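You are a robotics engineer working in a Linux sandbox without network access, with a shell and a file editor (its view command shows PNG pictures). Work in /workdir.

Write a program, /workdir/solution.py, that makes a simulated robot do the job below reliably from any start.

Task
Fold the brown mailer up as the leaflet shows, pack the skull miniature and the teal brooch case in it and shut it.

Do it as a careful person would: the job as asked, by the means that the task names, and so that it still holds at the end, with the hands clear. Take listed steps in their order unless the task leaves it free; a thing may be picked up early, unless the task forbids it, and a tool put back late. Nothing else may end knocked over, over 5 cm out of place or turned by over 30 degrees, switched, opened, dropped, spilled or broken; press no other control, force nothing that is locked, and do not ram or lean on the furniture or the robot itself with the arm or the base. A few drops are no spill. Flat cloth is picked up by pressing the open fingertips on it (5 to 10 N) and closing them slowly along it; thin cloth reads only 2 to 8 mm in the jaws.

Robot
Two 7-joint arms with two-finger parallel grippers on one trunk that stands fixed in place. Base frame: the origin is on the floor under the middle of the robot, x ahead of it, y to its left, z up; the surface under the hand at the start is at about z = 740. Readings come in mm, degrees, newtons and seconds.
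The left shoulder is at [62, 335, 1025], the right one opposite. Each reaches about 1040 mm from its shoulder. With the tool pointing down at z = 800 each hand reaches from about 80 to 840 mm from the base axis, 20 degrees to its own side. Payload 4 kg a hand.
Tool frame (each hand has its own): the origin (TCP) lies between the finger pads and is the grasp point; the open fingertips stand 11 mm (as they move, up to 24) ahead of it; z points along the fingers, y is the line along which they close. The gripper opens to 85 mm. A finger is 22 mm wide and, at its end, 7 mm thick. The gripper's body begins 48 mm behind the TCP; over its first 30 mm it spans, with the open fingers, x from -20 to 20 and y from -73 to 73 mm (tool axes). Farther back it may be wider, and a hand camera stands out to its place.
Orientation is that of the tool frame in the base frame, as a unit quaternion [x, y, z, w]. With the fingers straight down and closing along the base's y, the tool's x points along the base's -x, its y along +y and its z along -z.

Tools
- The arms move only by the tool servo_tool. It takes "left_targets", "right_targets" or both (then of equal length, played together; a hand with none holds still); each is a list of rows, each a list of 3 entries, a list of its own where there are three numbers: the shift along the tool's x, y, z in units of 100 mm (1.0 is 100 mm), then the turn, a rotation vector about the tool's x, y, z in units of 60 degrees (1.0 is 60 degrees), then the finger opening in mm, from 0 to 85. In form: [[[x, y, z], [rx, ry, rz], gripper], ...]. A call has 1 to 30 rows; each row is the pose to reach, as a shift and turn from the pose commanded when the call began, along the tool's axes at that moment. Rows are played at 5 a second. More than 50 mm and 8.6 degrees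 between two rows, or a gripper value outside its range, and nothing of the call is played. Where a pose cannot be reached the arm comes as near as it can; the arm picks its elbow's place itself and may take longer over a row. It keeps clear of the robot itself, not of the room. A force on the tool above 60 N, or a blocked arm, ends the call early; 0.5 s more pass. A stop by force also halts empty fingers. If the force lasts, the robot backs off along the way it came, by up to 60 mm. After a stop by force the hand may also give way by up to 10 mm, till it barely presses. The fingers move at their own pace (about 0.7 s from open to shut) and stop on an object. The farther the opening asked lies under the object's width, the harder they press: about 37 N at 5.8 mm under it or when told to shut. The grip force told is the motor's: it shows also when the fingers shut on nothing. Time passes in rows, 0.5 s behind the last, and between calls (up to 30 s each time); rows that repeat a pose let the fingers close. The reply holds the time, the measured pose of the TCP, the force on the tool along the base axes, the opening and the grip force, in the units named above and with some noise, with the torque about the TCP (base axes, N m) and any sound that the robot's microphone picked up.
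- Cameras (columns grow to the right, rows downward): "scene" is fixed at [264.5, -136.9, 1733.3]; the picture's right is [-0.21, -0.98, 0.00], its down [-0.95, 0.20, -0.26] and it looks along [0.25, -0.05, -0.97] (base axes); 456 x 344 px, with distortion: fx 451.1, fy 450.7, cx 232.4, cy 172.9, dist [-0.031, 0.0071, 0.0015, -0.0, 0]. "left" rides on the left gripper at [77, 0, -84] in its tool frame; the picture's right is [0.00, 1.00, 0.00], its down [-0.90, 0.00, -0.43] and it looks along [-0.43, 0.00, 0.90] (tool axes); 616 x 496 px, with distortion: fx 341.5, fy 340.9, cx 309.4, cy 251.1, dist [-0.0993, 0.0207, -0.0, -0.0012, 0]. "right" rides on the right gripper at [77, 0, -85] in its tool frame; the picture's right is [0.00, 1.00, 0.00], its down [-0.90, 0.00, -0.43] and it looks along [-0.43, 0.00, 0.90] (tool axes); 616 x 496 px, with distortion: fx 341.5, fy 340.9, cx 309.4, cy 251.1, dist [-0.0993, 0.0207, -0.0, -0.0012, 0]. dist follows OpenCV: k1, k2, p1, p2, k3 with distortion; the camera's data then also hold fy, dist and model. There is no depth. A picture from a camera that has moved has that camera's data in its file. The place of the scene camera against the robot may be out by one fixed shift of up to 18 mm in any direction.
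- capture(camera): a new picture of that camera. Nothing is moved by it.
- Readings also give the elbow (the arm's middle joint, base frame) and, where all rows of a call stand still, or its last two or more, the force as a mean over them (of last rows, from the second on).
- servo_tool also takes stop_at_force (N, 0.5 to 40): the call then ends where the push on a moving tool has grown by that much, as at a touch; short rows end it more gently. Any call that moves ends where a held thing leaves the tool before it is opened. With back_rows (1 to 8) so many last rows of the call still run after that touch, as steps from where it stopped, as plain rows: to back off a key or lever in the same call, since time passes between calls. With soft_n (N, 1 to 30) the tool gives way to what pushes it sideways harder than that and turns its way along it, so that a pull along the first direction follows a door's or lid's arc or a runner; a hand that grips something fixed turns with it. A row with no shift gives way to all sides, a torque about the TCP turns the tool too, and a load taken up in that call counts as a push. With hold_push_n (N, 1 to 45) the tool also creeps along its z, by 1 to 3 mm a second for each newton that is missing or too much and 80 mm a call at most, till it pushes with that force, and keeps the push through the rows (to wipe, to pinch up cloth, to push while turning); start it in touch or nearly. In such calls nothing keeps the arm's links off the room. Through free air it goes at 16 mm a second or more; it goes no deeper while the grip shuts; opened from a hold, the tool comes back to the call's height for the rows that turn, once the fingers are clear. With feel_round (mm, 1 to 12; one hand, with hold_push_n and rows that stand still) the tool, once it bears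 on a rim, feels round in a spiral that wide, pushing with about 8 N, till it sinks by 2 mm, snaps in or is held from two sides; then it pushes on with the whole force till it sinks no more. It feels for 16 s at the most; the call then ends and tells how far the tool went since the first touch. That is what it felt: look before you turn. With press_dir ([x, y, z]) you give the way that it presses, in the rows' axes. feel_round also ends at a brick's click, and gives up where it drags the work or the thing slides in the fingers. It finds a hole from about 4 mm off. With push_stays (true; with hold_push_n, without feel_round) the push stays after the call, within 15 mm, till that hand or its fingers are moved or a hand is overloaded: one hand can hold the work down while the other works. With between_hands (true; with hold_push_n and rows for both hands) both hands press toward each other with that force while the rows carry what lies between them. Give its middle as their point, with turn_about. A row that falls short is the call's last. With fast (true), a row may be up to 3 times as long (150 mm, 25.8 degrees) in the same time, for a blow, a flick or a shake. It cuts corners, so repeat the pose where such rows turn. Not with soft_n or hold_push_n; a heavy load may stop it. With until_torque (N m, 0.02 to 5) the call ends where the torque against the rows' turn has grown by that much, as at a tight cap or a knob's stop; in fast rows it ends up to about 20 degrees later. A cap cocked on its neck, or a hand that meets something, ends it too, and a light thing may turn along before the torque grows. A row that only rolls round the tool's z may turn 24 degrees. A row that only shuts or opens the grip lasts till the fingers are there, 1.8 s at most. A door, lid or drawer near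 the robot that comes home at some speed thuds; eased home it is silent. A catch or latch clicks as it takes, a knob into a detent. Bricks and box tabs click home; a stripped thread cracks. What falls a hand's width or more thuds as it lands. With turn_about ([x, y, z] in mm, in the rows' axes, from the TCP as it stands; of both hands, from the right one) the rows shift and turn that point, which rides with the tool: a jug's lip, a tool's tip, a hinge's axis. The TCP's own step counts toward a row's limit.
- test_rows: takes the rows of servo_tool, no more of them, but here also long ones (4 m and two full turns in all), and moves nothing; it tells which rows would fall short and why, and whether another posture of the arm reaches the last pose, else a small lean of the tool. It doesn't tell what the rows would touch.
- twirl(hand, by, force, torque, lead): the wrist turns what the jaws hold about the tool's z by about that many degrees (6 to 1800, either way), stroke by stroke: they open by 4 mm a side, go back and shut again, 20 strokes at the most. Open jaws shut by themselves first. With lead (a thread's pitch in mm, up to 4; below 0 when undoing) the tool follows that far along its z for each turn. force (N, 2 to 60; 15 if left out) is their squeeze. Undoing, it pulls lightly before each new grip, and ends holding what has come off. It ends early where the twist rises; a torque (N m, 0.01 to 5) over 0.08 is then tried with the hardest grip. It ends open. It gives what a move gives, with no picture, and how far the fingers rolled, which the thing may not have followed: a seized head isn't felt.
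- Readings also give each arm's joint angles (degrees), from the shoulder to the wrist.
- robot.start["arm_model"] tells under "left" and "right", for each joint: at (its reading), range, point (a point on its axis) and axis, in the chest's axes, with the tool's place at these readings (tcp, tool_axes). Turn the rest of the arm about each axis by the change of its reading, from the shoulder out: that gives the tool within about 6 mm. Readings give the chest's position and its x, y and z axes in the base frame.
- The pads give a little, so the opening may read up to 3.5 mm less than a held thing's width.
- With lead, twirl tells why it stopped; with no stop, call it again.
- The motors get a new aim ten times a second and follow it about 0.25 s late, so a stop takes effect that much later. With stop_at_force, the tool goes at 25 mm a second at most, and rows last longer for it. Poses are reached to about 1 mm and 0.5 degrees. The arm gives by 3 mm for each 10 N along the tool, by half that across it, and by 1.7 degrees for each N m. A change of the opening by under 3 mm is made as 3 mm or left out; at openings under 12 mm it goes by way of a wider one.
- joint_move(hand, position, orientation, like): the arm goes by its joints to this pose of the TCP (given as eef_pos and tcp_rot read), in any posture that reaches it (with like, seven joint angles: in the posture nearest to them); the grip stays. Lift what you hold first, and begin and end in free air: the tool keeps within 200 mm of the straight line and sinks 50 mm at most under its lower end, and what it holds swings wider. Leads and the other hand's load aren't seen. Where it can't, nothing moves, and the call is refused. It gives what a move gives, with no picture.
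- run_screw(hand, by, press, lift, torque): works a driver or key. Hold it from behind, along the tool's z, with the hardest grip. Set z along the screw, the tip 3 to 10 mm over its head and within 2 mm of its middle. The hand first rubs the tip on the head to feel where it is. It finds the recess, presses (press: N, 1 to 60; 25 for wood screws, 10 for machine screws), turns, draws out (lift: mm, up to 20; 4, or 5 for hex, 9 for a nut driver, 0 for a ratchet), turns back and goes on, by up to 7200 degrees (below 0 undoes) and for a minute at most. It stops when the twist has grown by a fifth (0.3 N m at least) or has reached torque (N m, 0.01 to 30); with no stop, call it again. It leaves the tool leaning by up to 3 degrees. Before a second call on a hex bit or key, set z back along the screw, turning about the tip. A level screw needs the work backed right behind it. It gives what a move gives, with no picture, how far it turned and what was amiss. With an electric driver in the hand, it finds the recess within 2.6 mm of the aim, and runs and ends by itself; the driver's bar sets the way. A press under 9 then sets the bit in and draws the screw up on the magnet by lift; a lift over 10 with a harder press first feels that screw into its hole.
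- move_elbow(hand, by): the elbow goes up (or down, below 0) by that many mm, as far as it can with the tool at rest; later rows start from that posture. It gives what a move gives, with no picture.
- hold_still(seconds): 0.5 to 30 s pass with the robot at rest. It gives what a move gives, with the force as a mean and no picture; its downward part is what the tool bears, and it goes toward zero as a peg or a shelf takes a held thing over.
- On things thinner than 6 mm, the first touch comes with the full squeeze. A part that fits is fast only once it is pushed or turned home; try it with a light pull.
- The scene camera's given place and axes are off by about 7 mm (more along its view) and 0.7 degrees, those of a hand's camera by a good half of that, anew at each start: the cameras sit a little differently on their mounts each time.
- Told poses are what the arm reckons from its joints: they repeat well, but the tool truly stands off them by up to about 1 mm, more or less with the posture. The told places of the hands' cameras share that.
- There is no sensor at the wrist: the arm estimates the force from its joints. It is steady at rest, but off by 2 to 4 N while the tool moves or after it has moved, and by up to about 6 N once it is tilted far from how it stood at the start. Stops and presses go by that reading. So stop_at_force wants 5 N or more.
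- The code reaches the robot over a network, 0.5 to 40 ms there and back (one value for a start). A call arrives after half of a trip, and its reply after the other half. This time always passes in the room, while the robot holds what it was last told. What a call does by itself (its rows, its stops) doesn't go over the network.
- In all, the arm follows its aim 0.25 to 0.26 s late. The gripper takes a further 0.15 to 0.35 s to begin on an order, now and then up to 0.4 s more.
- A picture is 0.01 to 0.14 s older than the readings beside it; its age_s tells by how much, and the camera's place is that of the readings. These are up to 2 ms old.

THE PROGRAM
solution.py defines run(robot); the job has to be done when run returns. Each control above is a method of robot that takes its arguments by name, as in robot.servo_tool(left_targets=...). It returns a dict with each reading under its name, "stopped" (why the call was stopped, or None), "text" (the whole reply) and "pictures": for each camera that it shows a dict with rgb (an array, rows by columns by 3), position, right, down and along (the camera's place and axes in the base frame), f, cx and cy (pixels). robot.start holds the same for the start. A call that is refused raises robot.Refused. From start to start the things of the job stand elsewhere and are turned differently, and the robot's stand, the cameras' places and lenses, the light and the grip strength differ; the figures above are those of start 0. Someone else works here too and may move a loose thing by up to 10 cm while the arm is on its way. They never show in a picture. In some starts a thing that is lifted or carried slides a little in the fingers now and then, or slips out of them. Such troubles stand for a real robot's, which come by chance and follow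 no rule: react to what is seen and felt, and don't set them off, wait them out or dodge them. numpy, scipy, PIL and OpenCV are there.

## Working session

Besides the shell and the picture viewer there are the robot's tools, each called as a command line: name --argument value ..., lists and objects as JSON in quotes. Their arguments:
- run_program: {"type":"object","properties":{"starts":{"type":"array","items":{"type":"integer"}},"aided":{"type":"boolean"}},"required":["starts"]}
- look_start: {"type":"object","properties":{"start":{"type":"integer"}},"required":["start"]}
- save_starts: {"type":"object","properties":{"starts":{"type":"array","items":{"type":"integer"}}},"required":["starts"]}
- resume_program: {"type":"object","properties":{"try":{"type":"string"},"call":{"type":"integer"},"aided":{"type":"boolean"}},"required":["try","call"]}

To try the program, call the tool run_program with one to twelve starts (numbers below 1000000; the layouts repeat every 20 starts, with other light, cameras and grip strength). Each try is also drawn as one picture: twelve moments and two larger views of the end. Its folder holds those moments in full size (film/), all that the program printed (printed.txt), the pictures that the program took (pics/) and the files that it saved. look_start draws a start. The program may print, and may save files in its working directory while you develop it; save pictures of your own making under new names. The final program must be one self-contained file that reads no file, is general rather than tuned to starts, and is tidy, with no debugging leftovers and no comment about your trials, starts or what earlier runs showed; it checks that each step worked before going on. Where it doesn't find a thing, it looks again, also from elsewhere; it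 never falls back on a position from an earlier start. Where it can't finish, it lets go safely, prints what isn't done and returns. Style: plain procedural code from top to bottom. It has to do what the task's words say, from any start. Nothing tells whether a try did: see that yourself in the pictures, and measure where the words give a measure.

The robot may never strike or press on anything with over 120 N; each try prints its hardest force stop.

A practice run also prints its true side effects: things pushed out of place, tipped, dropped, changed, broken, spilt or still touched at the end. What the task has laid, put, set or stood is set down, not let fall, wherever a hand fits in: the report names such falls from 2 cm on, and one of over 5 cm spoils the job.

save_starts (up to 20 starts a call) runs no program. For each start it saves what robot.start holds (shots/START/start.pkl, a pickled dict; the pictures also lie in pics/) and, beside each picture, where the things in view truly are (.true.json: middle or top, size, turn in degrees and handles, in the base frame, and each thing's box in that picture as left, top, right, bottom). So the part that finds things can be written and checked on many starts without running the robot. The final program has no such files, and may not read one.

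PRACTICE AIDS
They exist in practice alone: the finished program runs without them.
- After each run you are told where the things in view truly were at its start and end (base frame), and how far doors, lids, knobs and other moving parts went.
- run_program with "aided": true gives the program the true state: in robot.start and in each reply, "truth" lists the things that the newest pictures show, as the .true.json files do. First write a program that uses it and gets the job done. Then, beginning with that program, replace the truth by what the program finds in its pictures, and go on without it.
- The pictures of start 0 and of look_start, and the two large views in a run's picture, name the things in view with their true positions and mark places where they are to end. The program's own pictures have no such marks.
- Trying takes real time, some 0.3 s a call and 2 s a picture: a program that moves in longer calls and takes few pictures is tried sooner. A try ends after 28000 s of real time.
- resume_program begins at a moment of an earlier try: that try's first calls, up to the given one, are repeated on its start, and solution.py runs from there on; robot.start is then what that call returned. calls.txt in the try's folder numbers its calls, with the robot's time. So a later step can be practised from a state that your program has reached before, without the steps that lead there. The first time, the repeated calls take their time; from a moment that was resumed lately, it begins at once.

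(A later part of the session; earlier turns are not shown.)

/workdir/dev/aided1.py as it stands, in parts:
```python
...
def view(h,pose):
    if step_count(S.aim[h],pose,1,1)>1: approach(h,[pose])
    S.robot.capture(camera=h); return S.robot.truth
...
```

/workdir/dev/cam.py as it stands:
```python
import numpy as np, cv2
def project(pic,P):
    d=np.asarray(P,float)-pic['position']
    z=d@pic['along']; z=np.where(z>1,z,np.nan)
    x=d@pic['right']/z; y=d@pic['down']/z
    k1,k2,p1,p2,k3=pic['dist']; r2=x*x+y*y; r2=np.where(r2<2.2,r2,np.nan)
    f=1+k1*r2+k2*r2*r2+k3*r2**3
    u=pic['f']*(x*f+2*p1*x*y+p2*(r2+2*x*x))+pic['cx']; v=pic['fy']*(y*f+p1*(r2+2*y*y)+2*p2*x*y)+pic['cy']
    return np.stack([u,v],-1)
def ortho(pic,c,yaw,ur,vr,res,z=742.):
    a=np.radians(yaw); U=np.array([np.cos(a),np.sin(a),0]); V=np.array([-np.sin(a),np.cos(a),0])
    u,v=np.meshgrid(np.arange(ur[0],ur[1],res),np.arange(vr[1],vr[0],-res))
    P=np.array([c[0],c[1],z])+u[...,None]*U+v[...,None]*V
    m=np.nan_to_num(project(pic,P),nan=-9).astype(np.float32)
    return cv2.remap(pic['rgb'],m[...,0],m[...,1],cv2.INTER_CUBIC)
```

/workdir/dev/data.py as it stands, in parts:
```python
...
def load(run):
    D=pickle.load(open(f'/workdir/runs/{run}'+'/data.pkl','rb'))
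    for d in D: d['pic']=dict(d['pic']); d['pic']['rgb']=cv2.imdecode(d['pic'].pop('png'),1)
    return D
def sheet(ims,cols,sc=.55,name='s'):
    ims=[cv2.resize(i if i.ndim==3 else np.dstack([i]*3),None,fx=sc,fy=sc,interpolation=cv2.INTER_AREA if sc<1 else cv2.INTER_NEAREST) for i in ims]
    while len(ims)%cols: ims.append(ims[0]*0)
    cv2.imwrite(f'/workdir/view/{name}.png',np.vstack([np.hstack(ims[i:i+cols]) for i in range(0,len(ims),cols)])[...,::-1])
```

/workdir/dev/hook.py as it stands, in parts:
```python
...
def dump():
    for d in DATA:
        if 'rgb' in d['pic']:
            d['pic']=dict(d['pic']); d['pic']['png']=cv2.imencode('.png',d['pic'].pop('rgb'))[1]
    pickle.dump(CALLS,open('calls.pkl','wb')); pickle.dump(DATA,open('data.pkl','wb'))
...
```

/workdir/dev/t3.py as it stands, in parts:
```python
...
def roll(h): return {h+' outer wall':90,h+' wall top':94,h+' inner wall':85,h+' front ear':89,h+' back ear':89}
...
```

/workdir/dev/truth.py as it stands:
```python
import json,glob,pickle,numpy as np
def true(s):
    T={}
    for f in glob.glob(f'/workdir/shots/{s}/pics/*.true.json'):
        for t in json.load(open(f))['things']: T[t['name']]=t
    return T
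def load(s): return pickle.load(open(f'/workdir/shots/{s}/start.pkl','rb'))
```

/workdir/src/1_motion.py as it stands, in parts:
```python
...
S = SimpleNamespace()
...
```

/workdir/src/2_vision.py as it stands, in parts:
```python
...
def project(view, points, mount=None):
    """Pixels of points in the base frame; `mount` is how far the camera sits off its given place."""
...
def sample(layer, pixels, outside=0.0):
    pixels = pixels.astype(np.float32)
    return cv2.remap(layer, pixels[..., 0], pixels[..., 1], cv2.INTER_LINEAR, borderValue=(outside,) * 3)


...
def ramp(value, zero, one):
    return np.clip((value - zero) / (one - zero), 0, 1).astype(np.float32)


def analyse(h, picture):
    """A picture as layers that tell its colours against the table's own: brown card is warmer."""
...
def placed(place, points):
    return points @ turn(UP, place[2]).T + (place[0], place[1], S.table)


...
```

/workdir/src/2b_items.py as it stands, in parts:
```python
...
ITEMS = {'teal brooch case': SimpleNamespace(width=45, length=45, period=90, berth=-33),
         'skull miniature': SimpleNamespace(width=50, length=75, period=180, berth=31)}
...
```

```bash
cd /workdir; cat src/2_vision.py; cat dev/hook.py; ls runs | tail -12; ls runs/058_start44 runs/058_start44/pics | head -30
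```

```text
# ---------------------------------------------------------------- pictures

MAP_FROM, MAP_TO = np.array([300, -640]), np.array([900, 560])     # part of the table that is mapped


def project(view, points, mount=None):
    """Pixels of points in the base frame; `mount` is how far the camera sits off its given place."""
    mount = S.mount[view.h] if mount is None else mount
    local = (points - view.position) @ view.axes - mount[:3]
    local = local @ Rotation.from_rotvec(mount[3:], degrees=True).as_matrix()
    x, y = np.moveaxis(np.clip(local[..., :2] / np.maximum(local[..., 2:], 1), -1.5, 1.5), -1, 0)
    k1, k2, p1, p2, k3 = view.dist
    r2 = x * x + y * y
    radial = 1 + k1 * r2 + k2 * r2 ** 2 + k3 * r2 ** 3
    return np.stack([view.f * (x * radial + 2 * p1 * x * y + p2 * (r2 + 2 * x * x)) + view.cx,
                     view.fy * (y * radial + 2 * p2 * x * y + p1 * (r2 + 2 * y * y)) + view.cy], -1)


def sample(layer, pixels, outside=0.0):
    pixels = pixels.astype(np.float32)
    return cv2.remap(layer, pixels[..., 0], pixels[..., 1], cv2.INTER_LINEAR, borderValue=(outside,) * 3)


def map_points(step):
    x, y = np.meshgrid(*(np.arange(a, b, step) for a, b in zip(MAP_FROM, MAP_TO)), indexing='ij')
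    return np.dstack([x, y, np.full(x.shape, S.table)])


def ramp(value, zero, one):
    return np.clip((value - zero) / (one - zero), 0, 1).astype(np.float32)


def analyse(h, picture):
    """A picture as layers that tell its colours against the table's own: brown card is warmer."""
    view = SimpleNamespace(h=h, **picture)
    view.axes = np.column_stack([view.right, view.down, view.along])
    logs = np.log(cv2.GaussianBlur(view.rgb.astype(np.float32), (0, 0), 0.9) + 4)
    red, green, blue = np.moveaxis(logs, 2, 0)
    layers = np.dstack([green, (red - blue) / 0.24, red - 1.9 * green + 0.9 * blue])
    points = map_points(6)
    seen = sample(layers, project(view, points))[np.abs(points[..., 0] - 530) < 100]
    seen = seen[seen[:, 0] > max(3.5, seen[:, 0].max() - 0.9)]
    if len(seen) < 30:
        raise Trouble('the camera does not see the table')
    levels = np.arange(-1, 4, 0.05)
    counts = (np.abs(seen[:, 1] - levels[:, None]) < 0.15).sum(1)
    S.tints[h].append(levels[np.argmax(counts > 0.3 * counts.max())])
    level = np.median(S.tints[h])
    for _ in range(4):
        apart = np.abs(seen[:, 1] - level)
        plain = np.median(seen[apart < apart.min() + 0.35], axis=0)
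        level = plain[1]
    view.light, view.warm, view.red = (layer.copy() for layer in np.moveaxis(layers - plain, 2, 0))
    view.table = ramp(np.abs(view.warm), 0.6, 0.4) * ramp(np.abs(view.red), 0.09, 0.05) * ramp(view.light, -1.2, -0.9)
    view.card = ramp(view.warm, 0.5, 0.7) * ramp(np.abs(view.red), 0.14, 0.08) * ramp(view.light, -2, -1.6)
    return view


# ---------------------------------------------------------------- seeing the mailer

def build_panels():
    """For each panel its parent, a point and the direction of its crease, and its flat outline."""
    def both(half):
        return half + [(-u, v) for u, v in half[::-1]]

    ear = [(80, 54), (123, 54), (125.5, 57), (125.5, 90), (102, 106), (80, 106)]
    wing = [(71.5, 111), (80, 112.5), (90, 117.5), (100, 125.5), (110, 138), (120, 154), (120, 185), (71.5, 201.5)]
    panels = {'floor': (None, 0 * U, U, both([(83.2, -DEPTH), (83.2, DEPTH)])),
              'front wall': ('floor', -DEPTH * V, -U, both([(80, -108.7), (80, -DEPTH)])),
              'back wall': ('floor', DEPTH * V, U, both([(80, DEPTH), (80, 109.5)])),
              'lid': ('back wall', 109.5 * V, U, both([(71.5, 109.5), (71.5, 208.9)])),
              'tuck flap': ('lid', 208.9 * V, U, both([(67, 208.9), (67, 240), (61, 254), (47, 260)]))}
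    for h, s in SIDE.items():
        for name, parent, outline in (
                ('front ear', 'front wall', [(u, -v) for u, v in ear]), ('back ear', 'back wall', ear),
                ('wing', 'lid', wing),
                ('outer wall', 'floor', [(83.2, -52.5), (141.3, -52.5), (141.3, 52.5), (83.2, 52.5)]),
                ('wall top', h + ' outer wall', [(141.3, -48.5), (148.2, -48.5), (148.2, 48.5), (141.3, 48.5)]),
                ('inner wall', h + ' wall top', [(148.2, -48), (202.2, -45), (202.2, 45), (148.2, 48)])):
            panels[f'{h} {name}'] = (parent, s * outline[0][0] * U, -s * V, [(s * u, v) for u, v in outline])
    return panels


PANELS = build_panels()
CREASE_RANGES = {'wall': (0, 150), 'top': (0, 96), 'ear': (-42, 120), 'lid': (-18, 90), 'wing': (0, 132), 'flap': (0, 108)}


def panel_rims(angles):
    """For each panel, points along its rim on both faces, and the way out of it at each."""
    frames, rims = {None: (np.eye(3), CARD / 2 * UP)}, {}
    for name, (parent, crease, axis, outline) in PANELS.items():
        axes, origin = frames[parent]
        fold = turn(axis, angles.get(name, 0))
        axes, origin = frames[name] = axes @ fold, origin + axes @ (crease - fold @ crease)
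        corners = np.c_[outline, np.zeros(len(outline))]
        points, ways = [], []
        for a, b in zip(corners, np.roll(corners, -1, 0)):
            count = int(np.linalg.norm(b - a) / 6) + 1
            points.append(np.linspace(a, b, 2 * count + 1)[1::2])
            ways += [unit(b - a)] * count
        faces = np.array([-CARD / 2 * UP, CARD / 2 * UP])[:, None]
        rims[name] = SimpleNamespace(points=(np.vstack(points) + faces) @ axes.T + origin, along=np.array(ways) @ axes.T,
                                     corners=(corners + faces).reshape(-1, 3) @ axes.T + origin)
    return rims


def placed(place, points):
    return points @ turn(UP, place[2]).T + (place[0], place[1], S.table)


def fill(shape, polygons):
    mask = np.zeros(shape, np.uint8)
    for polygon in polygons:
        cv2.fillConvexPoly(mask, cv2.convexHull(np.round(polygon * 8).astype(np.int32)), 1, shift=3)
    return mask.astype(np.float32)


def silhouette(view, place, rims):
    return fill(view.light.shape, [project(view, placed(place, np.vstack([*rim.points, rim.corners])))
                                   for rim in rims.values()])


def search(views, yaws, reach):
    """The place within reach where the mailer covers card and has table round it."""
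    rims, step, half = panel_rims(S.angles), 4, 75
    points = map_points(step)
    near = np.linalg.norm(points[..., :2] - S.place[:2], axis=2) < reach
    evidence = [sample(view.card - view.table, project(view, points)) for view in views]
    best = (-np.inf, S.place)
    for yaw in yaws:
        score = 0
        for view, layer in zip(views, evidence):
            shadows = []
            for rim in rims.values():
                rays = placed((*S.place[:2], yaw), rim.corners) - view.position
                ground = view.position + rays * (S.table - view.position[2]) / np.minimum(rays[:, 2:], -30)
                shadows.append((ground[:, :2] - S.place[:2])[:, ::-1] / step + half)
            inside = fill((2 * half + 1,) * 2, shadows)
            kernel = 2 * inside - cv2.dilate(inside, np.ones((11, 11)))
            score = score + near * cv2.filter2D(layer, -1, kernel, borderType=cv2.BORDER_CONSTANT)
        cell = np.array(np.unravel_index(score.argmax(), score.shape))
        best = max(best, (score.max(), np.r_[MAP_FROM + step * cell, yaw]), key=lambda b: b[0])
    return best[1]


def outer_rim(view, place, rim):
    """A panel's rim on whichever face is seen outermost, and the outward normals in the picture."""
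    pixels = project(view, placed(place, rim.points))
    tangent = project(view, placed(place, rim.points[0] + rim.along)) - pixels[0]
    normals = tangent[:, ::-1] * (1, -1) / np.maximum(np.linalg.norm(tangent, axis=1, keepdims=True), 1e-6)
    normals *= np.sign(((pixels.mean(0) - pixels.mean((0, 1))) * normals).sum(1, keepdims=True))
    return rim.points[(pixels * normals).sum(2).argmax(0), np.arange(len(normals))], normals


def fit_crease(views, name):
    """Find how far a crease is folded: the mailer must cover card, and the panel's rim must show."""
    def score(angle):
        rims, total = panel_rims({**S.angles, name: angle}), -2 * abs(angle - S.angles[name])
        for view in [view for view in views if view.h in name] or views:
            points, normals = outer_rim(view, S.place, rims[name])
            across = project(view, placed(S.place, points))[:, None] + np.arange(-5, 2)[:, None] * normals[:, None]
            total += 600 * ramp(np.ptp(sample(view.light, across), axis=1), 0, 0.4).mean()
            total += (silhouette(view, S.place, rims) * (1.3 * view.card - 0.7 * view.table - 0.3)).sum()
        return total

    first, last = CREASE_RANGES[name.split()[-1]]
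    coarse = max(np.arange(first, last + 1, 6), key=score)
    S.angles[name] = max(coarse + np.arange(-4, 5, 2), key=score)


def find_edges(view, place, rims, names, reach):
    """Where the outline of these panels truly lies: model points, image normals and pixels found."""
    points, normals = map(np.vstack, zip(*(outer_rim(view, place, rims[name]) for name in names)))
    offsets = np.arange(-reach - 4, reach + 5)
    lines = project(view, placed(place, points))[:, None] + offsets[:, None] * normals[:, None]
    free = sample(silhouette(view, place, rims), lines, 1)[:, reach + 6:reach + 11].max(1) < 0.1
    warm = sample(np.clip(view.warm, 0, 1.3), lines)
    card, table = (sliding_window_view(sample(layer, lines), 3, 1).mean(2) for layer in (view.card, view.table))
    drops = sliding_window_view(-np.diff(warm), 8, 1)
    score = drops @ np.hanning(10)[1:-1] * (card[:, :-6] > 0.5) * (table[:, 6:] > 0.5)
    rows, best = np.arange(len(points)), (score - 0.01 * np.abs(offsets[4:-4])).argmax(1)
    weights = np.maximum(drops[rows, best], 0) ** 2 + 1e-9
    shift = weights @ np.arange(-3.5, 4) / weights.sum(1)
    good = free & (score[rows, best] > 0.35)
    return points[good], normals[good], (lines[rows, best + 4] + shift[:, None] * normals)[good]


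def fit_outline(views, place, names, calibrate=False):
    """Refine the mailer's place, and the cameras' too if asked. Tells how many edge points agree."""
    rims, hands = panel_rims(S.angles), sorted({view.h for view in views}) if calibrate else []
    start = np.array(place, float)

    def misses(x, edges):
        mounts = dict(zip(hands, x[3:].reshape(-1, 6)))
        return [((project(view, placed(x, points), mounts.get(view.h)) - pixels) * normals).sum(1)
                for view, (points, normals, pixels) in zip(views, edges)]

    def residuals(x, edges, scale):
        miss = np.concatenate(misses(x, edges))
        priors = x[3:].reshape(-1, 6) / (1, 1, 1.5, 0.1, 0.1, 0.08)
        return np.r_[miss / (1 + (miss / scale) ** 2) ** 0.35, priors.ravel(), (x[:3] - start) / 20]

    for reach in (14, 7, 3):
        edges = [find_edges(view, place, rims, names, reach) for view in views]
        x = np.concatenate([place] + [S.mount[h] for h in hands])
        x = least_squares(residuals, x, args=(edges, reach / 3), max_nfev=15).x
        place = x[:3]
        S.mount.update(zip(hands, x[3:].reshape(-1, 6)))
    return place, (np.abs(np.concatenate(misses(x, edges))) < 1.5).sum()


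def locate(views, creases):
    """Update the mailer's place and the angles of these creases. False if it is not seen well."""
    flat = not any(S.angles.values())
    steady = [name for name in PANELS if flat or re.search('floor|front wall|outer|top|inner', name)]
    for name in creases:
        fit_crease(views, name)
    guesses = S.place, search(views, S.place[2] + np.arange(-32, 33, 4), 140)
    place, agreeing = max((fit_outline(views, guess, steady) for guess in guesses), key=lambda fit: fit[1])
    if agreeing < 30:
        return False
    set_frame(*place[:2], wrap(place[2]))
    for name in creases:
        fit_crease(views, name)
    return True


def free_table(views):
    """A map (4 mm cells) of where any view shows bare table; stains and crumbs count as such."""
    bare = np.max([sample(view.table, project(view, map_points(4))) for view in views], axis=0)
    return cv2.medianBlur((bare > 0.5).astype(np.uint8), 5)


def measure_table(views):
    """Find the table's front edge, and a lane for the work that is clear of what stands to the left."""
    points, bare = map_points(4), free_table([view for view in views if view.position[0] > 520])
    x, y = points[:, 0, 0], points[0, :, 1]
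    blank = fill(bare.shape, [(placed(S.place, rim.corners)[:, :2] - MAP_FROM)[:, ::-1] / 4
                              for rim in panel_rims({}).values()])
    blank = cv2.dilate(blank, np.ones((5, 5))) > 0
    beside = ~blank & (np.abs(y - S.place[1]) < 300)
    share = (bare * beside).sum(1) / beside.sum(1)
    S.edge = x[np.argmax(share > 0.5 * share.max())] - 2
    taken = 1 - (bare | blank)[(x > S.edge + 20) & (x < S.edge + 300)].mean(0)
    S.lane = min(80, y[np.argmax((taken > 0.4) & (y > S.place[1]) | (y > 400))] - 250)

# ======== development hook
import pickle, os, sys, time, traceback
np.set_printoptions(precision=1, suppress=True, linewidth=200)
class Proxy:
    def __init__(s, robot): s.robot=robot; s.start=robot.start; s.Refused=robot.Refused; s.n=0; s.truth={}
    def __getattr__(s, name):
        f=getattr(s.robot,name)
        def call(**kw):
            try: r=f(**kw)
            except s.Refused as e: log('  REFUSED',name,e); raise
            s.n+=1
            if 'truth' in r:
                t=r['truth']; t=t['things'] if isinstance(t,dict) else t
                if name=='capture': s.truth={x['name'].replace('brown mailer ',''):x for x in t}; TRUE.update(s.truth)
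            ex=[l for l in r['text'].split('\n') if not l.startswith(('t:','left_','right_','chest','head pan','left joints allow','right joints allow')) and 'changed by as much' not in l and ('held thing' not in l or 'pack' in TAG[0] or 'room' in TAG[0]) and l.strip()]
            if 'stop_at_force' in kw: ex=[l for l in ex if not l.startswith('stopped')]
            if ex and name!='capture': log('  !',s.n,[l[:150] for l in ex])
            if name!='capture': CALLS.append((s.n,TAG[0],name,kw,{k:v for k,v in r.items() if k not in('pictures','truth')}))
            if name=='capture':
                h=kw['camera']
                DATA.append(dict(n=s.n,tag=TAG[0],h=h,pic=r['pictures'][h],truth=s.truth,place=S.place.copy(),angles=dict(S.angles),mount=dict(S.mount),tints=[*S.tints[h]],
                    tcp={k:(S.reply[k+'_eef_pos'],S.reply[k+'_tcp_rot'],S.reply[k+'_opening']) for k in SIDE}))
            return r
        return call
CALLS=[]; DATA=[]; TAG=['']; TRUE={}
def log(*a):
    with open('log.txt','a') as f: print(*a,file=f)
SH=lambda n:''.join(w[0] for w in n.split()).upper()
def dump():
    for d in DATA:
        if 'rgb' in d['pic']:
            d['pic']=dict(d['pic']); d['pic']['png']=cv2.imencode('.png',d['pic'].pop('rgb'))[1]
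    pickle.dump(CALLS,open('calls.pkl','wb')); pickle.dump(DATA,open('data.pkl','wb'))
T0=time.time()
_attempt,_inspect,_find_item,_run,_fit,_measure,_pick=attempt,inspect,find_item,run,fit_outline,measure_table,pick_up
class Done(BaseException): pass
def attempt(step,arguments,tries):
    TAG[0]=name=[w for w,s,a,_ in STEPS if s is step and a==arguments][0]
    if name==STOP: raise Done()
    pickle.dump({k:v for k,v in vars(S).items() if k not in('robot','reply')},open(f'state_{S.robot.n}.pkl','wb'))
    log('==',name,'call',S.robot.n,'t',S.reply['t'],'clock',round(time.time()-T0))
    def logged(*a):
        try: ok=step(*a)
        except Trouble as e: log('  TROUBLE',S.robot.n,e); raise
        if not ok: log('  FAILED',S.robot.n); print('check failed:',name)
        return ok
    return _attempt(logged,arguments,tries)
AG=[]
def fit_outline(*a,**k):
    r=_fit(*a,**k); AG.append(int(r[1])); return r
def terr():
    m=TRUE.get('brown mailer'); return '' if m is None else wrap(S.place-(*m['centre'][:2],m['yaw']))
def inspect(hands,*creases):
    TRUE.clear(); AG.clear(); r=_inspect(hands,*creases); A={k.replace('lid wing','wing'):v['now'] for k,v in TRUE.items() if 'now' in v}
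    log('   ',S.robot.n,S.place,terr(),AG,' '.join(f"{SH(k)}={S.angles[k]:.0f}/{A.get(k,np.nan):.0f}" for k in creases)); return r
def measure_table(views):
    _measure(views); log('   ',S.place,terr(),AG,'edge',S.edge,'lane',S.lane)
_match=match_item; SC=[]
def match_item(view,name,middle,yaw,reach,step,height):
    r=_match(view,name,middle,yaw,reach,step,height)
    if step<1: SC.append(r[0])
    return r
def find_item(views,name,middle,reach,*a):
    SC.clear(); p=_find_item(views,name,middle,reach,*a); t=S.robot.truth.get(name)
    e='' if t is None else (t['centre'],t['yaw']) if p is None else np.r_[p[:2]-t['centre'][:2],wrap(p[2]-t['yaw'],90)]
    log('     ',S.robot.n,name[:5],reach,np.reshape(SC,(len(views),-1)).max(1).round(2).tolist().__repr__() if 0 else ' '.join(f'{x:.2f}' for x in np.reshape(SC,(len(views),-1)).max(1)),p,e); return p
def pick_up(*a):
    r=_pick(*a); log('      picked',S.robot.n,r,S.reply['right_opening']); return r
_set=set_down
def set_down(name,pose,gap):
    S.robot.capture(camera='right'); t=S.robot.truth.get(name); p,R,_=measured('right')
    if t: log('      in hand',S.robot.n,R.T@(np.array(t['centre'])-p),'tilt',t.get('tilt'),'yaw',t['yaw'])
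    _set(name,pose,gap)
STOP=None; RESUME=None; AFTER=''
def run(robot):
    global begin,STEPS
    robot=Proxy(robot)
    if RESUME:
        def begin(robot):
            vars(S).update(pickle.load(open(RESUME[0],'rb'))); S.robot=robot; S.reply=robot.start
            for h in SIDE:
                if step_count(S.aim[h],measured(h),8,5)>1: S.aim[h]=(*measured(h)[:2],min(85,S.reply[h+'_opening']))
            exec(AFTER)
        STEPS=STEPS[[w for w,*_ in STEPS].index(RESUME[1]):]
    try: _run(robot)
    except Done: pass
    except Exception: print(TAG[0],traceback.format_exc()[-900:])
    log('end t',S.reply['t'],'clock',round(time.time()-T0)); dump()
054_start5
055_start5
056_start5
057_start7
058_start41
058_start43
058_start44
058_start46
058_start48
058_start50
058_start52
058_start54
runs/058_start44:
calls.pkl
calls.txt
data.pkl
film
film.png
log.txt
pics
printed.txt
solution.py
state_0.pkl
state_114.pkl
state_137.pkl
state_145.pkl
state_157.pkl
state_180.pkl
state_186.pkl
state_201.pkl
state_225.pkl
state_25.pkl
state_71.pkl

runs/058_start44/pics:
000_left.json
000_left.png
000_right.json
000_right.png
000_scene.json
000_scene.png
004_left.json
```

```bash
cd /workdir; grep -n "teal\|skull\|picked\|==" runs/058_start44/log.txt | tail -40; echo; head -40 runs/058_start48/log.txt; cat dev/shots.py; cat dev/data.py; cat dev/t6.py
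```

```text
12:      56 skull 20 1.23 [ 501.4 -238.7  140. ] [-1.6  0.3  1. ]
13:      58 skull 20 0.86 [ 501.1 -239.   140. ] [-1.9 -0.   1. ]
14:      picked 62 True 50.0
16:      71 teal  260 1.33 1.27 [ 589. -315.    0.] [-1.  2.  0.]
17:      71 skull 260 1.34 1.22 [ 486.5 -279.5   90. ] [0.5 1.5 0. ]
18:== fold the back wall call 71 t 101.7 clock 171
22:== fold the front wall call 114 t 207.8 clock 414
24:== draw the mailer from the edge call 137 t 261.9 clock 544
26:== fold the left ears call 145 t 277.4 clock 575
28:== fold the right ears call 157 t 313.3 clock 697
29:      163 teal  260 1.48 1.38 [ 587.5 -315.     1. ] [-2.5  2.   1. ]
30:      163 skull 260 1.32 0.40 [ 486.  -279.5   90. ] [0.  1.5 0. ]
33:== stand the back wall upright call 180 t 369.1 clock 852
35:== lock the right side call 186 t 381.1 clock 892
38:== lock the left side call 201 t 412.2 clock 1002
41:== pack the teal brooch case call 225 t 463.9 clock 1130
42:      229 teal  260 1.33 1.39 [ 588.5 -316.5    0. ] [-1.5  0.5  0. ]
43:      229 skull 260 1.34 0.58 [ 486.5 -279.5   90. ] [0.5 1.5 0. ]
44:      232 teal  20 0.16 None ([590.0, -317.0, 748.0], 0.0)
45:      picked 232 False 85.2
47:      236 teal  260 1.35 1.38 [ 588.5 -316.5    1. ] [-1.5  0.5  1. ]
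48:      236 skull 260 1.34 0.57 [ 486.5 -279.5   90. ] [0.5 1.5 0. ]
49:      239 teal  20 0.17 None ([590.0, -317.0, 748.0], 0.0)
50:      picked 239 False 85.2
52:      243 teal  260 1.34 1.38 [ 588.5 -316.5    1. ] [-1.5  0.5  1. ]
53:      243 skull 260 1.34 0.58 [ 486.5 -279.    90. ] [0.5 2.  0. ]
54:      246 teal  20 0.16 None ([590.0, -317.0, 748.0], 0.0)
55:      picked 246 False 85.2
57:      250 teal  260 1.34 1.22 [ 589. -315.    0.] [-1.  2.  0.]
58:      250 skull 260 1.34 1.35 [ 487. -281.   90.] [1. 0. 0.]
59:      253 teal  20 0.24 None ([590.0, -317.0, 748.0], 0.0)
60:      picked 253 False 85.2
62:      257 teal  260 1.34 1.37 [ 589. -317.    0.] [-1.  0.  0.]
63:      257 skull 260 1.34 0.59 [ 486.5 -279.    89. ] [ 0.5  2.  -1. ]
64:      260 teal  20 0.15 None ([590.0, -317.0, 748.0], 0.0)
65:      picked 260 False 85.2
67:      264 teal  260 1.34 1.23 [ 589.5 -315.     0. ] [-0.5  2.   0. ]
68:      264 skull 260 1.34 1.33 [ 487.  -279.5   90. ] [1.  1.5 0. ]
69:      267 teal  20 0.14 None ([590.0, -317.0, 748.0], 0.0)
70:      picked 267 False 85.2

== find the mailer call 0 t 0.0 clock 0
    [519.7  52.7 -72. ] [ 0.7 -0.3  0. ] [1870] edge 418.0 lane 66.0
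== make room for the mailer call 23 t 35.1 clock 62
      27 skull 260 1.37 1.42 [ 581.2 -350.8   69. ] [-0.8  0.2  0. ]
      27 teal  260 1.41 1.42 [ 613.5 -235.5   77. ] [-1.5 -1.5  0. ]
      32 teal  20 0.80 [ 614.9 -233.8   78. ] [-0.1  0.2  1. ]
      34 teal  20 0.17 None ([615.0, -234.0, 748.0], -103.0)
      picked 34 False 85.1
      38 skull 260 1.36 1.41 [ 580.7 -350.6   69. ] [-1.3  0.4  0. ]
      38 teal  260 1.40 1.42 [ 613.6 -235.1   77. ] [-1.4 -1.1  0. ]
      41 teal  20 0.94 [ 614.9 -233.8   79. ] [-0.1  0.2  2. ]
      43 teal  20 0.18 None ([615.0, -234.0, 748.0], -103.0)
      picked 43 False 85.1
      47 skull 260 1.38 1.42 [ 581.2 -350.8   69. ] [-0.8  0.2  0. ]
      47 teal  260 1.40 1.41 [ 613.5 -235.5   77. ] [-1.5 -1.5  0. ]
      50 teal  20 0.92 [ 615.3 -234.4   76. ] [ 0.3 -0.4 -1. ]
      52 teal  20 0.21 None ([615.0, -234.0, 748.0], -103.0)
      picked 52 False 85.1
      56 skull 260 1.36 1.41 [ 580.7 -350.6   69. ] [-1.3  0.4  0. ]
      56 teal  260 1.40 1.42 [ 613.5 -235.5   77. ] [-1.5 -1.5  0. ]
      59 teal  20 1.03 [ 615.4 -233.9   76. ] [ 0.4  0.1 -1. ]
      61 teal  20 0.21 None ([615.0, -234.0, 748.0], -103.0)
      picked 61 False 85.1
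      65 skull 260 1.37 1.42 [ 581.2 -350.8   69. ] [-0.8  0.2  0. ]
      65 teal  260 1.40 1.41 [ 613.5 -235.5   77. ] [-1.5 -1.5  0. ]
      68 teal  20 1.04 [ 614.8 -234.3   77. ] [-0.2 -0.3  0. ]
      70 teal  20 0.17 None ([615.0, -234.0, 748.0], -103.0)
      picked 70 False 85.1
      74 skull 260 1.38 1.41 [ 581.2 -350.8   69. ] [-0.8  0.2  0. ]
      74 teal  260 1.41 1.41 [ 613.5 -235.5   77. ] [-1.5 -1.5  0. ]
      77 teal  20 0.89 [ 614.3 -234.2   78. ] [-0.7 -0.2  1. ]
      79 teal  20 0.12 None ([615.0, -234.0, 748.0], -103.0)
      picked 79 False 85.1
      83 skull 260 1.37 1.41 [ 581.2 -350.8   69. ] [-0.8  0.2  0. ]
      83 teal  260 1.40 1.41 [ 613.6 -235.1   77. ] [-1.4 -1.1  0. ]
      86 teal  20 0.95 [ 615.4 -233.9   77. ] [0.4 0.1 0. ]
      88 teal  20 0.18 None ([615.0, -234.0, 748.0], -103.0)
      picked 88 False 85.1
      92 skull 260 1.37 1.42 [ 581.2 -350.8   69. ] [-0.8  0.2  0. ]
      92 teal  260 1.40 1.42 [ 613.5 -235.5   77. ] [-1.5 -1.5  0. ]
import pickle,glob,numpy as np,sys,cv2
# shots.py run first last [cols] [scale]
run=f'/workdir/runs/{sys.argv[1]}'; a,b=int(sys.argv[2]),int(sys.argv[3])
cols=int((sys.argv[4:]or[4])[0]); sc=float((sys.argv[5:]or[.55])[0])
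ims=[]
for d in pickle.load(open(run+'/data.pkl','rb')):
    if a<=d['n']<=b:
        im=cv2.resize(cv2.imdecode(d['pic']['png'],1)[...,::-1],None,fx=sc,fy=sc,interpolation=cv2.INTER_AREA); cv2.putText(im,f"{d['n']} {d['tag']} {d['h']}",(3,14),0,.5,(0,255,255),1); ims.append(im)
while len(ims)%cols: ims.append(ims[0]*0)
cv2.imwrite('/workdir/view/s.png',np.vstack([np.hstack(ims[i:i+cols]) for i in range(0,len(ims),cols)]))
import pickle,glob,cv2,numpy as np
np.set_printoptions(precision=1,suppress=True,linewidth=200)
def load(run):
    D=pickle.load(open(f'/workdir/runs/{run}'+'/data.pkl','rb'))
    for d in D: d['pic']=dict(d['pic']); d['pic']['rgb']=cv2.imdecode(d['pic'].pop('png'),1)
    return D
def sheet(ims,cols,sc=.55,name='s'):
    ims=[cv2.resize(i if i.ndim==3 else np.dstack([i]*3),None,fx=sc,fy=sc,interpolation=cv2.INTER_AREA if sc<1 else cv2.INTER_NEAREST) for i in ims]
    while len(ims)%cols: ims.append(ims[0]*0)
    cv2.imwrite(f'/workdir/view/{name}.png',np.vstack([np.hstack(ims[i:i+cols]) for i in range(0,len(ims),cols)])[...,::-1])
from truth import *
from cam import *
import cv2
ims=[]
for s in range(20):
    T=true(s); m=T['brown mailer']
    o={k:(v.get('centre'),v.get('yaw'),v.get('size')) for k,v in T.items() if not k.startswith('brown')}
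    st=load(s)
    print(s,m['centre'][:2],m['yaw'],' '.join(f"{k[:6]}{[int(x) for x in v[0][:2]]}{v[1]:.0f}" for k,v in o.items()),'L',np.round(st['left_eef_pos']),'R',np.round(st['right_eef_pos']))
    im=ortho(st['pictures']['scene'],(620,0),-90,(-520,620),(-240,300),2.5)
    cv2.putText(im,str(s),(3,14),0,0.5,(255,255,0),1); ims.append(im[:,:,::-1])
cv2.imwrite('/workdir/view/s.png',np.vstack([np.hstack(ims[i:i+4]) for i in range(0,20,4)]))
```

```bash
cd /workdir; cat > /tmp/a.py <<'E'
import sys; sys.path.insert(0,'dev')
from data import *
ims=[]
for run,ns in (('058_start44',(229,232)),('058_start48',(32,34))):
    ims+=[d['pic']['rgb'] for d in load(run) if d['n'] in ns]
sheet(ims,2,1)
E
python /tmp/a.py
```

```text
(no output)
```

View /workdir/view/s.png

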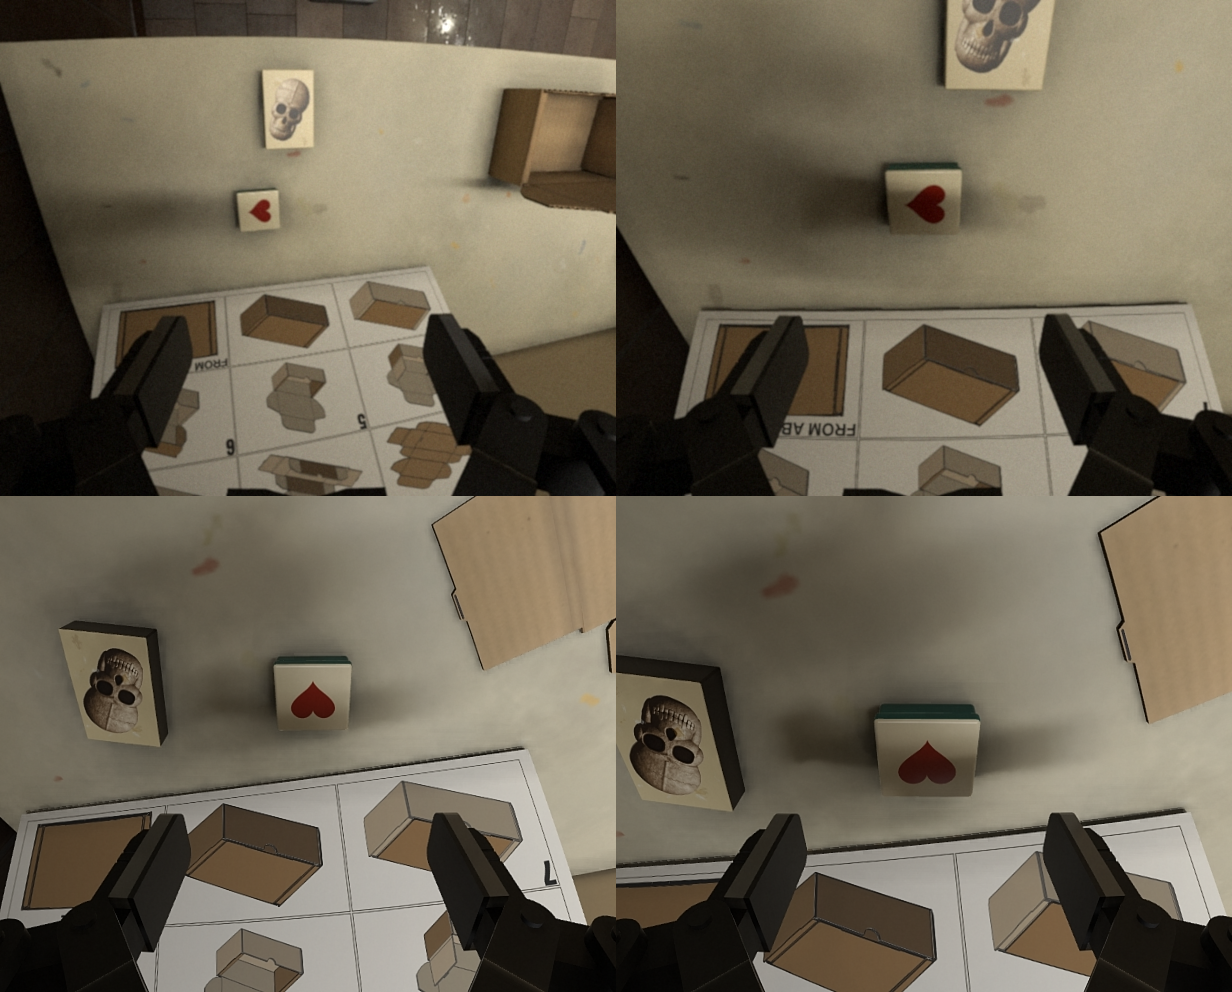

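```bash
cd /workdir; cat > dev/itemset.py <<'E'
import sys,glob,os,pickle; sys.path.insert(0,'/workdir/dev'); sys.path.insert(0,'/workdir')
import numpy as np
out=[]
for f in sorted(glob.glob('/workdir/runs/*/data.pkl')):
    run=f.split('/')[-2]
    try: D=pickle.load(open(f,'rb'))
    except Exception as e: continue
    last=None
    for d in D:
        if not isinstance(d,dict) or d.get('h')!='right' or 'tcp' not in d or 'png' not in d['pic']: continue
        if not any(k in d['tag'] for k in('pack','room','right ears')): continue
        if not d['truth']: continue
        p=np.array(d['tcp']['right'][0]); key=(run.split('start')[1],tuple(np.round(p/4)))
        d['run']=run; d['key']=key; out.append(d)
seen={}; 
for d in out: seen[d['key']]=d
out=list(seen.values()); print(len(out), sorted({d['key'][0] for d in out}))
pickle.dump(out,open('/workdir/dev/itemset.pkl','wb'))
n=0
for d in out:
    p=np.array(d['tcp']['right'][0])
    for k in('teal brooch case','skull miniature'):
        t=d['truth'].get(k)
        if t and np.linalg.norm(p[:2]-t['centre'][:2])<15 and p[2]<880 and t['centre'][2]<750: n+=1
print(n)
E
python dev/itemset.py
```

```text
395 ['0', '1', '10', '11', '12', '15', '2', '3', '4', '41', '43', '44', '46', '48', '5', '50', '52', '54', '6', '7', '8', '9']
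121
```

```bash
cd /workdir; cat > dev/t7.py <<'E'
import sys,pickle,cv2,numpy as np
src=''.join(open(f'/workdir/src/{n}.py').read() for n in('1_motion','2_vision','2b_items'))
exec(src)
np.set_printoptions(precision=2,suppress=True,linewidth=200)
D=pickle.load(open('/workdir/dev/itemset.pkl','rb'))
def view_of(d):
    S.table=740.; S.mount=d['mount']; S.tints={'right':list(d['tints'])}
    pic=dict(d['pic']); pic['rgb']=cv2.imdecode(pic.pop('png'),1)
    return analyse('right',pic)
def parts(view,name,middle,yaw,step=.5,height=17):
    def mean(layer, size):
        return cv2.blur(layer, tuple(2 * int(mm / step / 2) + 1 for mm in size[::-1]))
    reach=4
    ticks = np.arange(-reach - 60, reach + 60, step)
    local = np.dstack([*np.meshgrid(ticks, ticks, indexing='ij'), np.full((len(ticks),) * 2, height)])
    grid = placed((*middle, yaw), local)
    pixels = project(view, grid)
    light, warm, red = (sample(layer, pixels, -3) for layer in (view.light, view.warm, view.red))
    size, sides = np.array([ITEMS[name].width, ITEMS[name].length]), []
    for axis, rise in enumerate(np.gradient(cv2.GaussianBlur(light, (0, 0), 1 / step), step)):
        edge = mean(rise / (np.abs(rise) + 0.04), 0.85 * size * (np.arange(2) != axis))
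        sides += [s * np.roll(edge, s * round(size[axis] / 2 / step), axis) for s in (1, -1)]
    sc=np.mean(sides,0)-9*(np.abs(local[..., :2]).max(2) > reach)
    c=np.unravel_index(sc.argmax(),sc.shape)
    emblem = mean(light, size - 4) - mean(light, size * 0.45)
    return np.array([s[c] for s in sides]), np.array([(mean(red, size * 0.4) - mean(red, size - 4))[c],emblem[c],mean(warm,size-4)[c],mean(red,size*.4)[c]]), grid[c][:2]-middle
if __name__=='__main__':
  for d in D:
    p=np.array(d['tcp']['right'][0])
    for k in ITEMS:
        t=d['truth'].get(k)
        if t and np.linalg.norm(p[:2]-t['centre'][:2])<35 and p[2]<880 and t['centre'][2]<750 and d['tcp']['right'][2]>80:
            v=view_of(d); r=max((parts(v,k,np.array(t['centre'][:2]),t['yaw']+y) for y in (0,90)),key=lambda r:r[0].sum())
            if r[0].min()<.35: print(d['run'],d['n'],k[:4],int(p[2]),*r)
E
python dev/t7.py
```

```text
Traceback (most recent call last):
  File "/workdir/dev/t7.py", line 33, in <module>
    v=view_of(d); r=max((parts(v,k,np.array(t['centre'][:2]),t['yaw']+y) for y in (0,90)),key=lambda r:r[0].sum())
  File "/workdir/dev/t7.py", line 7, in view_of
    S.table=740.; S.mount=d['mount']; S.tints={'right':list(d['tints'])}
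                          ~^^^^^^^^^
KeyError: 'mount'
```

```bash
cd /workdir; sed -i "s/if not d\['truth'\]: continue/if not d['truth'] or 'mount' not in d or 'tints' not in d: continue/" dev/itemset.py; python dev/itemset.py; python dev/t7.py
```

```text
364 ['0', '1', '10', '11', '12', '2', '3', '4', '41', '43', '44', '46', '48', '5', '50', '52', '54', '7', '8']
109
049_start0 36 skul 810 [0.41 0.94 0.54 0.26] [0.05 0.31 0.41 0.06] [1.29 1.26]
049_start1 301 skul 810 [-0.    0.88  0.44  0.46] [0.05 0.37 0.87 0.04] [-1.32  1.58]
049_start10 36 teal 811 [-0.1  -0.37  0.53  0.37] [0.53 0.56 1.58 0.69] [1.14 4.58]
049_start10 142 teal 811 [ 0.88 -0.26  0.63  0.31] [0.48 0.92 1.95 0.65] [1.06 2.47]
049_start10 155 teal 811 [0.27 0.89 0.47 0.32] [0.58 0.85 1.55 0.77] [ 0.35 -0.35]
049_start11 38 teal 810 [0.79 0.17 0.58 0.83] [0.37 0.66 1.34 0.46] [-0.5  -0.07]
049_start2 283 skul 810 [0.92 0.09 0.59 0.6 ] [0.05 0.6  1.56 0.  ] [0.43 1.03]
049_start2 300 skul 811 [0.92 0.1  0.56 0.58] [ 0.04  0.58  1.55 -0.01] [0.43 1.03]
049_start2 181 skul 810 [0.92 0.18 0.51 0.62] [ 0.04  0.59  1.57 -0.01] [-0.07  1.  ]
049_start2 266 skul 810 [0.92 0.15 0.57 0.56] [ 0.04  0.59  1.57 -0.01] [0.43 1.03]
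049_start4 308 skul 810 [-0.06  0.92  0.18  0.69] [0.04 0.48 0.95 0.02] [0. 0.]
049_start4 206 skul 810 [-0.07  0.92  0.15  0.65] [0.04 0.48 0.94 0.03] [-1.46  0.61]
049_start5 64 skul 810 [0.41 0.94 0.33 0.4 ] [0.06 0.24 0.4  0.07] [-0.14 -0.48]
051_start7 38 teal 812 [0.62 0.07 0.18 0.87] [0.44 0.55 1.19 0.56] [-1.38  0.29]
049_start7 300 teal 812 [0.18 0.84 0.16 0.51] [0.45 0.56 1.19 0.57] [-1.53 -0.4 ]
049_start8 213 teal 811 [ 0.47  0.69  0.89 -0.49] [0.36 0.68 1.21 0.47] [-1.24  1.31]
049_start8 298 teal 812 [ 0.42  0.68  0.89 -0.43] [0.36 0.7  1.2  0.46] [-2.21  1.54]
050_start0 34 skul 810 [0.25 0.68 0.9  0.53] [0.03 0.64 0.66 0.03] [0.62 2.93]
050_start2 34 skul 811 [0.34 0.7  0.91 0.54] [0.04 0.39 1.08 0.01] [-1.03  0.43]
051_start5 65 skul 871 [ 0.59  0.71  0.92 -0.06] [0.05 0.4  0.69 0.05] [-0.34  0.62]
051_start5 67 skul 811 [0.26 0.66 0.87 0.55] [0.04 0.58 0.84 0.02] [-1.17  1.37]
051_start0 34 skul 811 [0.25 0.66 0.91 0.54] [0.03 0.64 0.67 0.03] [0.31 1.47]
051_start0 248 skul 810 [0.31 0.75 0.92 0.62] [0.03 0.58 0.73 0.02] [0.5 1.5]
051_start12 243 teal 811 [0.83 0.69 0.7  0.25] [0.39 0.78 1.66 0.5 ] [-0.37  1.05]
058_start41 36 skul 809 [0.5  0.23 0.41 0.85] [0.06 0.21 0.61 0.06] [-0.29 -0.4 ]
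058_start41 212 teal 871 [0.88 0.35 0.7  0.49] [0.59 0.95 1.62 0.78] [0.26 0.97]
058_start41 214 teal 811 [0.81 0.34 0.23 0.36] [0.5  0.95 1.72 0.66] [-1.32  0.87]
058_start41 236 skul 811 [0.82 0.01 0.58 0.83] [0.06 0.31 0.84 0.05] [0. 1.]
058_start43 36 teal 811 [0.87 0.16 0.32 0.57] [0.59 0.75 1.55 0.8 ] [-1.41  0.15]
058_start43 214 teal 810 [0.83 0.67 0.8  0.15] [0.68 1.13 2.35 0.89] [-0.5  2. ]
058_start43 236 skul 810 [ 0.58  0.74  0.89 -0.02] [0.06 0.39 0.98 0.04] [-1.03  1.79]
058_start44 58 skul 810 [0.63 0.55 0.25 0.93] [0.06 0.22 0.54 0.06] [-1.79  0.23]
058_start44 267 teal 871 [ 0.66  0.58 -0.35  0.82] [0.68 1.14 2.   0.89] [0.5 0.5]
058_start46 37 skul 810 [0.35 0.58 0.43 0.93] [0.06 0.32 0.46 0.07] [-1.48  0.23]
058_start46 231 teal 811 [0.85 0.42 0.64 0.1 ] [0.49 0.64 1.39 0.64] [-1.73  1.42]
058_start48 177 teal 813 [ 0.83 -0.3   0.69  0.21] [0.45 0.8  1.29 0.59] [2.17 0.52]
058_start48 79 teal 811 [ 0.17  0.59  0.88 -0.27] [0.43 0.75 1.17 0.56] [1.2  0.75]
058_start50 36 teal 811 [0.64 0.33 0.91 0.26] [0.58 0.79 1.47 0.77] [-3.22 -0.95]
058_start50 225 teal 812 [0.71 0.84 0.03 0.7 ] [0.45 0.81 1.88 0.59] [-3.  0.]
058_start50 247 skul 810 [0.64 0.79 0.12 0.91] [0.05 0.56 1.26 0.02] [-1.57 -0.21]
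058_start52 236 teal 811 [0.72 0.25 0.7  0.81] [0.44 0.83 1.93 0.56] [-1.31  1.67]
058_start52 258 skul 810 [0.31 0.85 0.87 0.5 ] [0.03 0.56 0.93 0.01] [-1.5  1. ]
```

```bash
cd /workdir; cat > dev/t8.py <<'E'
import sys; sys.path.insert(0,'/workdir/dev')
from t7 import *
import t7
from multiprocessing import Pool
def maps(view,name,middle,yaw,reach,step,height=17):
    def mean(layer, size):
        return cv2.blur(layer, tuple(2 * int(mm / step / 2) + 1 for mm in size[::-1]))
    ticks = np.arange(-reach - 60, reach + 60, step)
    local = np.dstack([*np.meshgrid(ticks, ticks, indexing='ij'), np.full((len(ticks),) * 2, height)])
    grid = placed((*middle, yaw), local)
    pixels = project(view, grid)
    light, warm, red = (sample(layer, pixels, -3) for layer in (view.light, view.warm, view.red))
    size, sides = np.array([ITEMS[name].width, ITEMS[name].length]), []
    for axis, rise in enumerate(np.gradient(cv2.GaussianBlur(light, (0, 0), 1 / step), step)):
        edge = mean(rise / (np.abs(rise) + 0.04), 0.85 * size * (np.arange(2) != axis))
        sides += [s * np.roll(edge, s * round(size[axis] / 2 / step), axis) for s in (1, -1)]
    emblem = mean(light, size - 4) - mean(light, size * 0.45)
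    if name == 'teal brooch case':
        likeness = ramp(mean(red, size * 0.4) - mean(red, size - 4), 0, 0.25)
    else:
        likeness = ramp(emblem, 0, 0.2) * ramp(mean(warm, size - 4), -0.1, 0.2) * ramp(mean(red, size * 0.4), 0.3, 0.2)
    likeness=likeness* (np.abs(local[..., :2]).max(2) <= reach)
    s=np.sort(sides,0)
    return np.array([(s.mean(0)+s[0])*likeness,(s.mean(0)+s[1])*likeness,2*s.mean(0)*likeness, (s.mean(0)+.5*s[1]+.5*np.maximum(s[0],0))*likeness]),grid[...,:2]
def one(d):
    v=view_of(d); p=np.array(d['tcp']['right'][0]); out=[]
    if d['tcp']['right'][2]<40: return out
    for k in ITEMS:
        t=d['truth'].get(k); c=np.array(t['centre'][:2]) if t else np.array([0,0.])
        close=p[2]<880
        fs=np.zeros(4); fp=np.zeros((4,2))
        for yaw in np.arange(0,ITEMS[k].period,6):
            m,g=maps(v,k,p[:2],yaw,60 if close else 260,2.5)
            m=m*(np.linalg.norm(g-c,axis=2)>12)
            for i in range(4):
                if m[i].max()>fs[i]: fs[i]=m[i].max(); fp[i]=g.reshape(-1,2)[m[i].argmax()]-c
        ts=np.full(4,np.nan); te=np.full(4,np.nan)
        if t and t['centre'][2]<753 and (not close or np.linalg.norm(p[:2]-c)<35):
            ts[:]=0
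            for yaw in (t['yaw'],t['yaw']+90):
                m,g=maps(v,k,c,yaw,8,.5,17 if t['centre'][2]<750 else 20)
                for i in range(4):
                    if m[i].max()>ts[i]: ts[i]=m[i].max(); te[i]=np.linalg.norm(g.reshape(-1,2)[m[i].argmax()]-c)
        out.append((d['run'],d['n'],k[:4],int(p[2]),ts,te,fs,fp))
    return out
if __name__=='__main__':
    cv2.setNumThreads(1)
    with Pool(2) as P: R=sum(P.map(one,D),[])
    pickle.dump(R,open('/tmp/R.pkl','wb'))
    for close in(1,0):
      for k in('teal','skul'):
        r=[x for x in R if (x[3]<880)==close and x[2]==k]
        ts=np.array([x[4] for x in r]); fs=np.array([x[6] for x in r]); te=np.array([x[5] for x in r])
        print(close,k,len(r)); print(' true pct 0,5,20,50\n',np.nanpercentile(ts,[0,5,20,50],axis=0)); print(' err 90,100\n',np.nanpercentile(te,[90,100],axis=0)); print(' false 50,95,100\n',np.percentile(fs,[50,95,100],axis=0))
E
time python dev/t8.py
```

```text
1 teal 148
 true pct 0,5,20,50
 [[0.03 0.59 0.69 0.43]
 [0.12 0.68 0.78 0.59]
 [0.69 0.94 0.99 0.8 ]
 [1.24 1.32 1.39 1.29]]
 err 90,100
 [[3.02 3.3  2.69 3.04]
 [7.91 8.08 8.38 8.08]]
 false 50,95,100
 [[0.3  0.44 0.48 0.36]
 [0.71 0.91 0.95 0.76]
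 [1.09 1.11 1.17 1.1 ]]
1 skul 148
 true pct 0,5,20,50
 [[0.34 0.58 0.83 0.49]
 [0.48 0.75 0.95 0.64]
 [0.74 1.12 1.1  0.89]
 [1.07 1.25 1.29 1.16]]
 err 90,100
 [[2.09 2.24 2.06 2.24]
 [3.04 3.04 3.   3.  ]]
 false 50,95,100
 [[0.27 0.44 0.53 0.36]
 [0.69 0.88 0.91 0.76]
 [0.85 0.97 0.99 0.87]]
0 teal 216
 true pct 0,5,20,50
 [[0.   0.   0.   0.  ]
 [0.   0.   0.   0.  ]
 [0.87 1.05 1.04 0.94]
 [1.39 1.44 1.48 1.41]]
 err 90,100
 [[3.54 3.54 3.5  3.54]
 [6.5  5.5  5.   6.  ]]
 false 50,95,100
 [[0.5  0.64 0.69 0.54]
 [0.75 0.86 0.85 0.79]
 [0.85 1.21 1.13 0.97]]
0 skul 216
 true pct 0,5,20,50
 [[0.   0.   0.   0.  ]
 [0.   0.   0.   0.  ]
 [0.5  0.51 0.53 0.5 ]
 [1.36 1.41 1.46 1.38]]
 err 90,100
 [[3.   3.22 3.16 3.16]
 [6.71 8.54 8.54 8.54]]
 false 50,95,100
 [[0.39 0.53 0.74 0.45]
 [0.58 0.83 0.85 0.68]
 [0.67 1.09 1.05 0.86]]
real	1m39.972s
user	3m13.316s
sys	0m0.475s
```

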